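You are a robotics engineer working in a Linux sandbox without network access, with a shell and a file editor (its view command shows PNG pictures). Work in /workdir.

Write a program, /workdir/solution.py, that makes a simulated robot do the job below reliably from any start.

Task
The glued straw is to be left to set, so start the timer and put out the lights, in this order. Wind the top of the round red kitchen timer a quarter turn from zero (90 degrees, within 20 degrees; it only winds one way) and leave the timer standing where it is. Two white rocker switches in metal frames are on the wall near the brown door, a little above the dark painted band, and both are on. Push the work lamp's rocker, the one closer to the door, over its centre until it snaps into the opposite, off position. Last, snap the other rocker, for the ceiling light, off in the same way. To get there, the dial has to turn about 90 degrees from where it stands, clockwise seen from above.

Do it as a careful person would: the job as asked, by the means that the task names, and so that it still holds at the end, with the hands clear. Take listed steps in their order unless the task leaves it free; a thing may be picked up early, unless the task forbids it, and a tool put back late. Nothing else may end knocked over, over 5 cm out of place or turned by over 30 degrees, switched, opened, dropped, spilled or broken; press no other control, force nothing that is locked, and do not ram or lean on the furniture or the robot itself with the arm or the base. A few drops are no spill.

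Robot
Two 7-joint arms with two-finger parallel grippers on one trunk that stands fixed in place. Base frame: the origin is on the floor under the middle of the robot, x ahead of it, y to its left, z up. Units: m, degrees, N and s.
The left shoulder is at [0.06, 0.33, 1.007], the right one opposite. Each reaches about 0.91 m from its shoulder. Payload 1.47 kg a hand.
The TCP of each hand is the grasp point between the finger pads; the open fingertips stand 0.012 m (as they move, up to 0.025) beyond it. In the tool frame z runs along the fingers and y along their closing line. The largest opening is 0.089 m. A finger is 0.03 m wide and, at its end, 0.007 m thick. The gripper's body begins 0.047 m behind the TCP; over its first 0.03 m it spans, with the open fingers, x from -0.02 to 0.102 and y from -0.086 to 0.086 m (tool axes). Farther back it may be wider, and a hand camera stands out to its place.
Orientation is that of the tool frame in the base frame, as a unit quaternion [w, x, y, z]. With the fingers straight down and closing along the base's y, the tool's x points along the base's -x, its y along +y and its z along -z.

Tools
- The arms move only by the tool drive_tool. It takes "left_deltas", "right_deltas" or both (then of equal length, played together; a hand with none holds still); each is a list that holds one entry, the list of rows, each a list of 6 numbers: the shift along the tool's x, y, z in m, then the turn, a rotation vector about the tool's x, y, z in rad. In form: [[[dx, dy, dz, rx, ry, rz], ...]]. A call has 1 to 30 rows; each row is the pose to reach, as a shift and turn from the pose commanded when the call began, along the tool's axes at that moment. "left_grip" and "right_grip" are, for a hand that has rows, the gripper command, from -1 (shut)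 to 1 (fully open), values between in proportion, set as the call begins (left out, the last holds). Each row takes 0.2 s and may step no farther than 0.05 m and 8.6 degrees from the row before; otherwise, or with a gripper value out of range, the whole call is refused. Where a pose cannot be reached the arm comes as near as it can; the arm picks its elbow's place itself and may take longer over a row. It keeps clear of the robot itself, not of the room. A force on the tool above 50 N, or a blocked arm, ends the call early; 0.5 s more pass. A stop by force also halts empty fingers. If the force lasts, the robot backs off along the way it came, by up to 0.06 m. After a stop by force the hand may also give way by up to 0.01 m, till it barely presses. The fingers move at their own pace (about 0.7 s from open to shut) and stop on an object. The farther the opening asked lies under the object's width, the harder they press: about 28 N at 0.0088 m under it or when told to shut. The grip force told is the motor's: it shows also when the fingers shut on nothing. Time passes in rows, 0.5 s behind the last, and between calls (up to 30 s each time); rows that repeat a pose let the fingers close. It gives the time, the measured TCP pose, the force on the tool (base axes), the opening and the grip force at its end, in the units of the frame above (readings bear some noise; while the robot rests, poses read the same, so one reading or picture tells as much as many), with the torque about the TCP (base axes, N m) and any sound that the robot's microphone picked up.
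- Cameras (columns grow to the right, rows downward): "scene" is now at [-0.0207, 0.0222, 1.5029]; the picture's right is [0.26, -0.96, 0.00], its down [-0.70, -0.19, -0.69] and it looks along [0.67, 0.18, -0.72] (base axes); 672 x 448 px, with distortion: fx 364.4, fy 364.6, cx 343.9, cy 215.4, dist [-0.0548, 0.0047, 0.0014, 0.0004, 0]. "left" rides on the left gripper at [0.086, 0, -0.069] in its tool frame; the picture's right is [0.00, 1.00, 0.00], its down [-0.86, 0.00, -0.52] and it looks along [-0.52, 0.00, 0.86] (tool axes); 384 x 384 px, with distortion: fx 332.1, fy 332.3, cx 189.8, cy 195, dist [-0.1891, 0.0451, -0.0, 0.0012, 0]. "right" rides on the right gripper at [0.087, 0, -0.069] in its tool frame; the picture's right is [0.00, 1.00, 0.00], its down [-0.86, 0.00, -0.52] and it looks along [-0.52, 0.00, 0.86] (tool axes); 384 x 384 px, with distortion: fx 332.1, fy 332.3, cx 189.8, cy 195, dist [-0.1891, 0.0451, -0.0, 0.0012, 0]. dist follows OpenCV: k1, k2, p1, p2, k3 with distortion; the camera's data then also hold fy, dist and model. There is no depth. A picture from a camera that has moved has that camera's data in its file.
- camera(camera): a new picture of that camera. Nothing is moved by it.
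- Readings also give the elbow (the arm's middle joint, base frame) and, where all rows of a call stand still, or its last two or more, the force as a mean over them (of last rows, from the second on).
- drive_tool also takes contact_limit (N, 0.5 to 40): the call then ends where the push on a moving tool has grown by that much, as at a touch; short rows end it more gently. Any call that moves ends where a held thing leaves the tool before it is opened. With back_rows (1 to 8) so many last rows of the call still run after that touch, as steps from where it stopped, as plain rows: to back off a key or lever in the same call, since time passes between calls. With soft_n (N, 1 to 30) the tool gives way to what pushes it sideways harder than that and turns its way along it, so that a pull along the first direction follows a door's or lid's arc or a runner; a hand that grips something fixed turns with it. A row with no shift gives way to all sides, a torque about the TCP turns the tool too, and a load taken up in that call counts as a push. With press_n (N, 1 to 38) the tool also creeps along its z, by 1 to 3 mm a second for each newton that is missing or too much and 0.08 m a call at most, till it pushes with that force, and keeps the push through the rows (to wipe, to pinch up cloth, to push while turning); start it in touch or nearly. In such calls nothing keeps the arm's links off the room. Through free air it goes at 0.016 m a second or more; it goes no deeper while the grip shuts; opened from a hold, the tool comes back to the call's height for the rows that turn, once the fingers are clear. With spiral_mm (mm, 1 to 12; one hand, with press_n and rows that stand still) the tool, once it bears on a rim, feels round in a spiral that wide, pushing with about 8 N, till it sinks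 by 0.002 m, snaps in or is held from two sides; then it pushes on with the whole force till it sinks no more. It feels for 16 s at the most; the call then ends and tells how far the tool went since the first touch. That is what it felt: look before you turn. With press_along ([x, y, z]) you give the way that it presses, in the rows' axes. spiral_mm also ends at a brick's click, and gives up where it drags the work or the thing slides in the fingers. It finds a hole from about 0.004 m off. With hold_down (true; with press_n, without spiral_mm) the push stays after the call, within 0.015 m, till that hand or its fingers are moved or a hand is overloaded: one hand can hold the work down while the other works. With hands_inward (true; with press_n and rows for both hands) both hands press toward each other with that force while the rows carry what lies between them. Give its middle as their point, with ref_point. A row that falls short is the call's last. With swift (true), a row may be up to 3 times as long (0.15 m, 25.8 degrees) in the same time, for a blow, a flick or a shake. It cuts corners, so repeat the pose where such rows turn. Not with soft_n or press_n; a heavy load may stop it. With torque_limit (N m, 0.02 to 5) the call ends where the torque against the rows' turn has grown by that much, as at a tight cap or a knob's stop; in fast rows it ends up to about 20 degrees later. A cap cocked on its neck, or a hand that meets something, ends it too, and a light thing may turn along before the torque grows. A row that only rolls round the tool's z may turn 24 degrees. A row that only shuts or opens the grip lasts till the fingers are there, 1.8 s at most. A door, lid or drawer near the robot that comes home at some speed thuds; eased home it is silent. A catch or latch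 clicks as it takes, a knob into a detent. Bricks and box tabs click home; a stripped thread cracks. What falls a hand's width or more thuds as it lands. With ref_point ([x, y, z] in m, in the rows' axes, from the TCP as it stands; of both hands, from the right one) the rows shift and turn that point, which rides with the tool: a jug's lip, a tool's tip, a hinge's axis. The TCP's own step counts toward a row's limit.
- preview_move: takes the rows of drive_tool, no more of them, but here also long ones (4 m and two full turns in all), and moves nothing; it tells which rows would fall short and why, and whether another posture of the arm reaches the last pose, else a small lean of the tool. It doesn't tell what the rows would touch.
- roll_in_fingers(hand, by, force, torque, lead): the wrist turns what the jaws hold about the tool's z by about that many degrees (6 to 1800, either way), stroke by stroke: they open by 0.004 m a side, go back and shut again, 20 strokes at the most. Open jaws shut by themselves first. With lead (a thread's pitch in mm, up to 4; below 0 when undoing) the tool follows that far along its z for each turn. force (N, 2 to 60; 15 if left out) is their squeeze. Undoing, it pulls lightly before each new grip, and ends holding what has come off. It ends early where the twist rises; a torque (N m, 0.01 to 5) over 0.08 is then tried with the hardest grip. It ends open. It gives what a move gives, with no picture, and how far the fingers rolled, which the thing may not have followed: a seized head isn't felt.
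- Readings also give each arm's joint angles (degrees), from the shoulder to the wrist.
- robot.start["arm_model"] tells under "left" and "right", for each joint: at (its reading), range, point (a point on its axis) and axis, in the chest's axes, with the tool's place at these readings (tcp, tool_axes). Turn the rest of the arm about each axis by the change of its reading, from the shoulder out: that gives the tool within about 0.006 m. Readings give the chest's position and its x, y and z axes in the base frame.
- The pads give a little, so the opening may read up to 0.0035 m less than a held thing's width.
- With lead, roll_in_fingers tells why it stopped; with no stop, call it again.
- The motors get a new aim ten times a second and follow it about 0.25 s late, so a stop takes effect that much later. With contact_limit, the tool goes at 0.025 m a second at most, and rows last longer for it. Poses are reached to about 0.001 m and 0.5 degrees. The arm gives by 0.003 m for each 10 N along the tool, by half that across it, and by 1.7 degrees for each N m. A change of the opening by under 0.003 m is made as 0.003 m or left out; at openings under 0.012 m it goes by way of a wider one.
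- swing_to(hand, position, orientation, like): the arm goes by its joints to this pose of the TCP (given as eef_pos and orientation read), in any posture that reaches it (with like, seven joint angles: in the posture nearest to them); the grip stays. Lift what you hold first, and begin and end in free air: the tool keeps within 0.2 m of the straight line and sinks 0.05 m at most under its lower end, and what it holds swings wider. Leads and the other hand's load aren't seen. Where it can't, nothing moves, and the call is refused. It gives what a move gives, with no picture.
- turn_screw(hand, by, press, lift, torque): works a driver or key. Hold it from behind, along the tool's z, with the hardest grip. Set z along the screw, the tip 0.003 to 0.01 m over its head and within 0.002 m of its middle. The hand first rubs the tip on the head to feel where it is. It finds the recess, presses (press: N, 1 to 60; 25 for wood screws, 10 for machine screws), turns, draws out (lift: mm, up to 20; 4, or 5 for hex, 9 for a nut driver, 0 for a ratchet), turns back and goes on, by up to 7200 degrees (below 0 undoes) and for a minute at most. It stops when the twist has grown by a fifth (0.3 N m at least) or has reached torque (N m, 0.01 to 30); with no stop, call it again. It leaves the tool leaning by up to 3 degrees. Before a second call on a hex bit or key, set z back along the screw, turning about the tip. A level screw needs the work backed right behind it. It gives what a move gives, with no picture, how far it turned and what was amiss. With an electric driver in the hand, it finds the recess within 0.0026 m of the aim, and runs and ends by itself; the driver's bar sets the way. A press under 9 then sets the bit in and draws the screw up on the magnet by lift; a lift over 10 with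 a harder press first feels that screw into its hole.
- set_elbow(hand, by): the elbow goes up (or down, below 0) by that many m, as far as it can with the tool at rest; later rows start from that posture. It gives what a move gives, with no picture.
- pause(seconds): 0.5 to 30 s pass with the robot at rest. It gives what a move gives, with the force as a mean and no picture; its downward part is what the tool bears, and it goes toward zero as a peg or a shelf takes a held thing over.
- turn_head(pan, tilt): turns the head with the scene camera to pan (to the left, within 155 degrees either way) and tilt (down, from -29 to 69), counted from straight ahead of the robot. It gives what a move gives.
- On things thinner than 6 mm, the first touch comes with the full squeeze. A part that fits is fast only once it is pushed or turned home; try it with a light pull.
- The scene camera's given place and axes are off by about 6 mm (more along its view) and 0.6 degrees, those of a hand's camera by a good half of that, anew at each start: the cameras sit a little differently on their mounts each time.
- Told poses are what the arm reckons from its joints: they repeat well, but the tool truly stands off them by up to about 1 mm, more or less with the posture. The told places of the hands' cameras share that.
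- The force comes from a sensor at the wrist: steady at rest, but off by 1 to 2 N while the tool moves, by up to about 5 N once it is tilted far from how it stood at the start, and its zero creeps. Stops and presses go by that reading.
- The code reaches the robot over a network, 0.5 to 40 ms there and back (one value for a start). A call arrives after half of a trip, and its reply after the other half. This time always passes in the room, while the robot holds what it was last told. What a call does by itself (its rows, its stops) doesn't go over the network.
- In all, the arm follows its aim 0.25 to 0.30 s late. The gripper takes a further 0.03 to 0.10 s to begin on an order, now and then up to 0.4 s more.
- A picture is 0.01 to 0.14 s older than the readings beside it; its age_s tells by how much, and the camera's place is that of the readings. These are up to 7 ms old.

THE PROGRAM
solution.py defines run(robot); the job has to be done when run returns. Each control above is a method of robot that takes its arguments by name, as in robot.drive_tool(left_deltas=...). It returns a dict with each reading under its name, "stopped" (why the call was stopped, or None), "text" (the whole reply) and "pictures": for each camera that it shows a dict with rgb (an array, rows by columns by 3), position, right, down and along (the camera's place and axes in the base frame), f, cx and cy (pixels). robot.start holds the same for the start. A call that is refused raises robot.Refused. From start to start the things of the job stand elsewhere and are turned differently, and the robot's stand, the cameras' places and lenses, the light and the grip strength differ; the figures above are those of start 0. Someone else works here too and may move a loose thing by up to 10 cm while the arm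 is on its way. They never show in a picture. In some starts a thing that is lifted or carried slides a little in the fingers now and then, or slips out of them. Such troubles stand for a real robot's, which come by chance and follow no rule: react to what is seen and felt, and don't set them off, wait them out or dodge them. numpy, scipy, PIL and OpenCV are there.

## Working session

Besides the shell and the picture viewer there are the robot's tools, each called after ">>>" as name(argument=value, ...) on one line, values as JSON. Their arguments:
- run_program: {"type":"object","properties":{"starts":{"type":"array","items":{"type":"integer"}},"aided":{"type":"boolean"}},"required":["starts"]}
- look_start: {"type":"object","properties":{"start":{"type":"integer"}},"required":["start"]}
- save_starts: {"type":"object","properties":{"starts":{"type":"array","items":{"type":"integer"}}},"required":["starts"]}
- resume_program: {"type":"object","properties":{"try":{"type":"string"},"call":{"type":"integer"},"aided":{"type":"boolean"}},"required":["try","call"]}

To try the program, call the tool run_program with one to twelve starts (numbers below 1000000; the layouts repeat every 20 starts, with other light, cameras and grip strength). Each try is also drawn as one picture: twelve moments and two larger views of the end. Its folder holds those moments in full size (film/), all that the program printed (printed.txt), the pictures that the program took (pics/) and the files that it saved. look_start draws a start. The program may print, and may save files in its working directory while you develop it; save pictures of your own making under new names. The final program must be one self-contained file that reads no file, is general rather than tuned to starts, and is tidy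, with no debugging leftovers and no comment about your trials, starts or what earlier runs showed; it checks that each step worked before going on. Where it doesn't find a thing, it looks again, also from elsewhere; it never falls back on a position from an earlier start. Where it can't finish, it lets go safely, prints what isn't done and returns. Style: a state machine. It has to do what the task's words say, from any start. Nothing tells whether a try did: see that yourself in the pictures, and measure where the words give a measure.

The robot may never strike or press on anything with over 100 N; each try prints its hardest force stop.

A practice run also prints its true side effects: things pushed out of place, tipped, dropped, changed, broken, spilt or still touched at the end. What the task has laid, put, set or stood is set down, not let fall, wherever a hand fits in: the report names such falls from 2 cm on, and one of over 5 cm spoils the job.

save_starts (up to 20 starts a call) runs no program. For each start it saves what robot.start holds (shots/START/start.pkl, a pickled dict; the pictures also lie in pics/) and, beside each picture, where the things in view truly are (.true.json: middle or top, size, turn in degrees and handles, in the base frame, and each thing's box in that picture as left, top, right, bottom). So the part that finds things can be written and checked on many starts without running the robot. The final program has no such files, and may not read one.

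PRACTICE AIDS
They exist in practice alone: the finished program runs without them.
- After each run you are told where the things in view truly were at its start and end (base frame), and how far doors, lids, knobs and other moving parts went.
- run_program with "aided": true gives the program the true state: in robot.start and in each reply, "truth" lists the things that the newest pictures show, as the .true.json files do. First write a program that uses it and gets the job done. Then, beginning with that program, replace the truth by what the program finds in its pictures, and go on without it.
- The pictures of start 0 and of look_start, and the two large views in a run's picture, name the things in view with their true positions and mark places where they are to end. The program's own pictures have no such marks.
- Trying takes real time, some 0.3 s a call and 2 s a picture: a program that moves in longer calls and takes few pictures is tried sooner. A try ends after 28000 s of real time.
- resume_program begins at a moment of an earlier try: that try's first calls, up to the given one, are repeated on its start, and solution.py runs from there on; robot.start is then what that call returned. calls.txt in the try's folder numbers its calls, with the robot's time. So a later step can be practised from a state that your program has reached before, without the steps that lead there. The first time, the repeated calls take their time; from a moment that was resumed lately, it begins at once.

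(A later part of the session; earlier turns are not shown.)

View /workdir/runs/013_start40405/film.png

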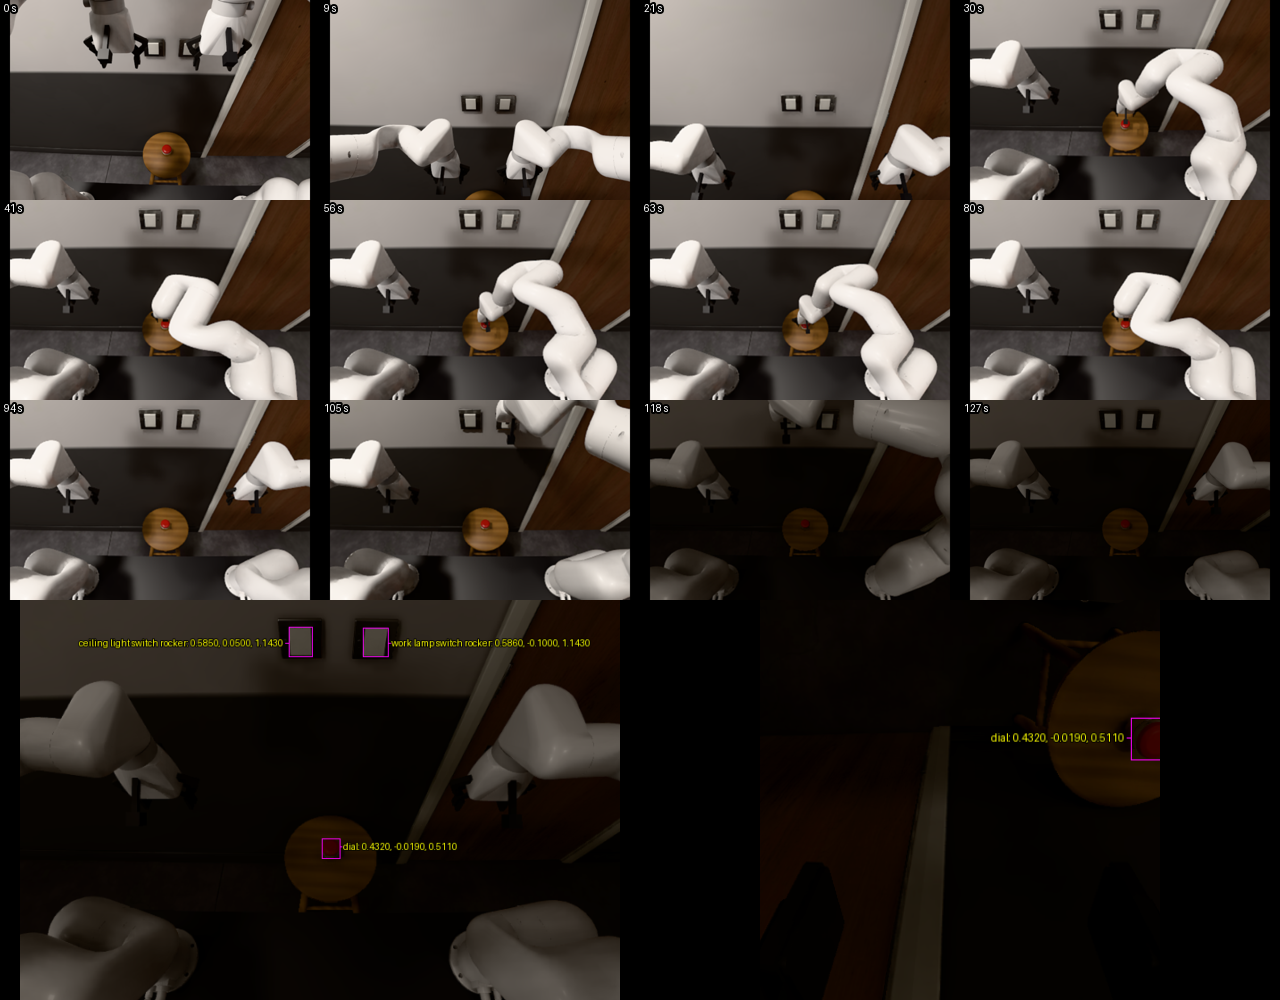

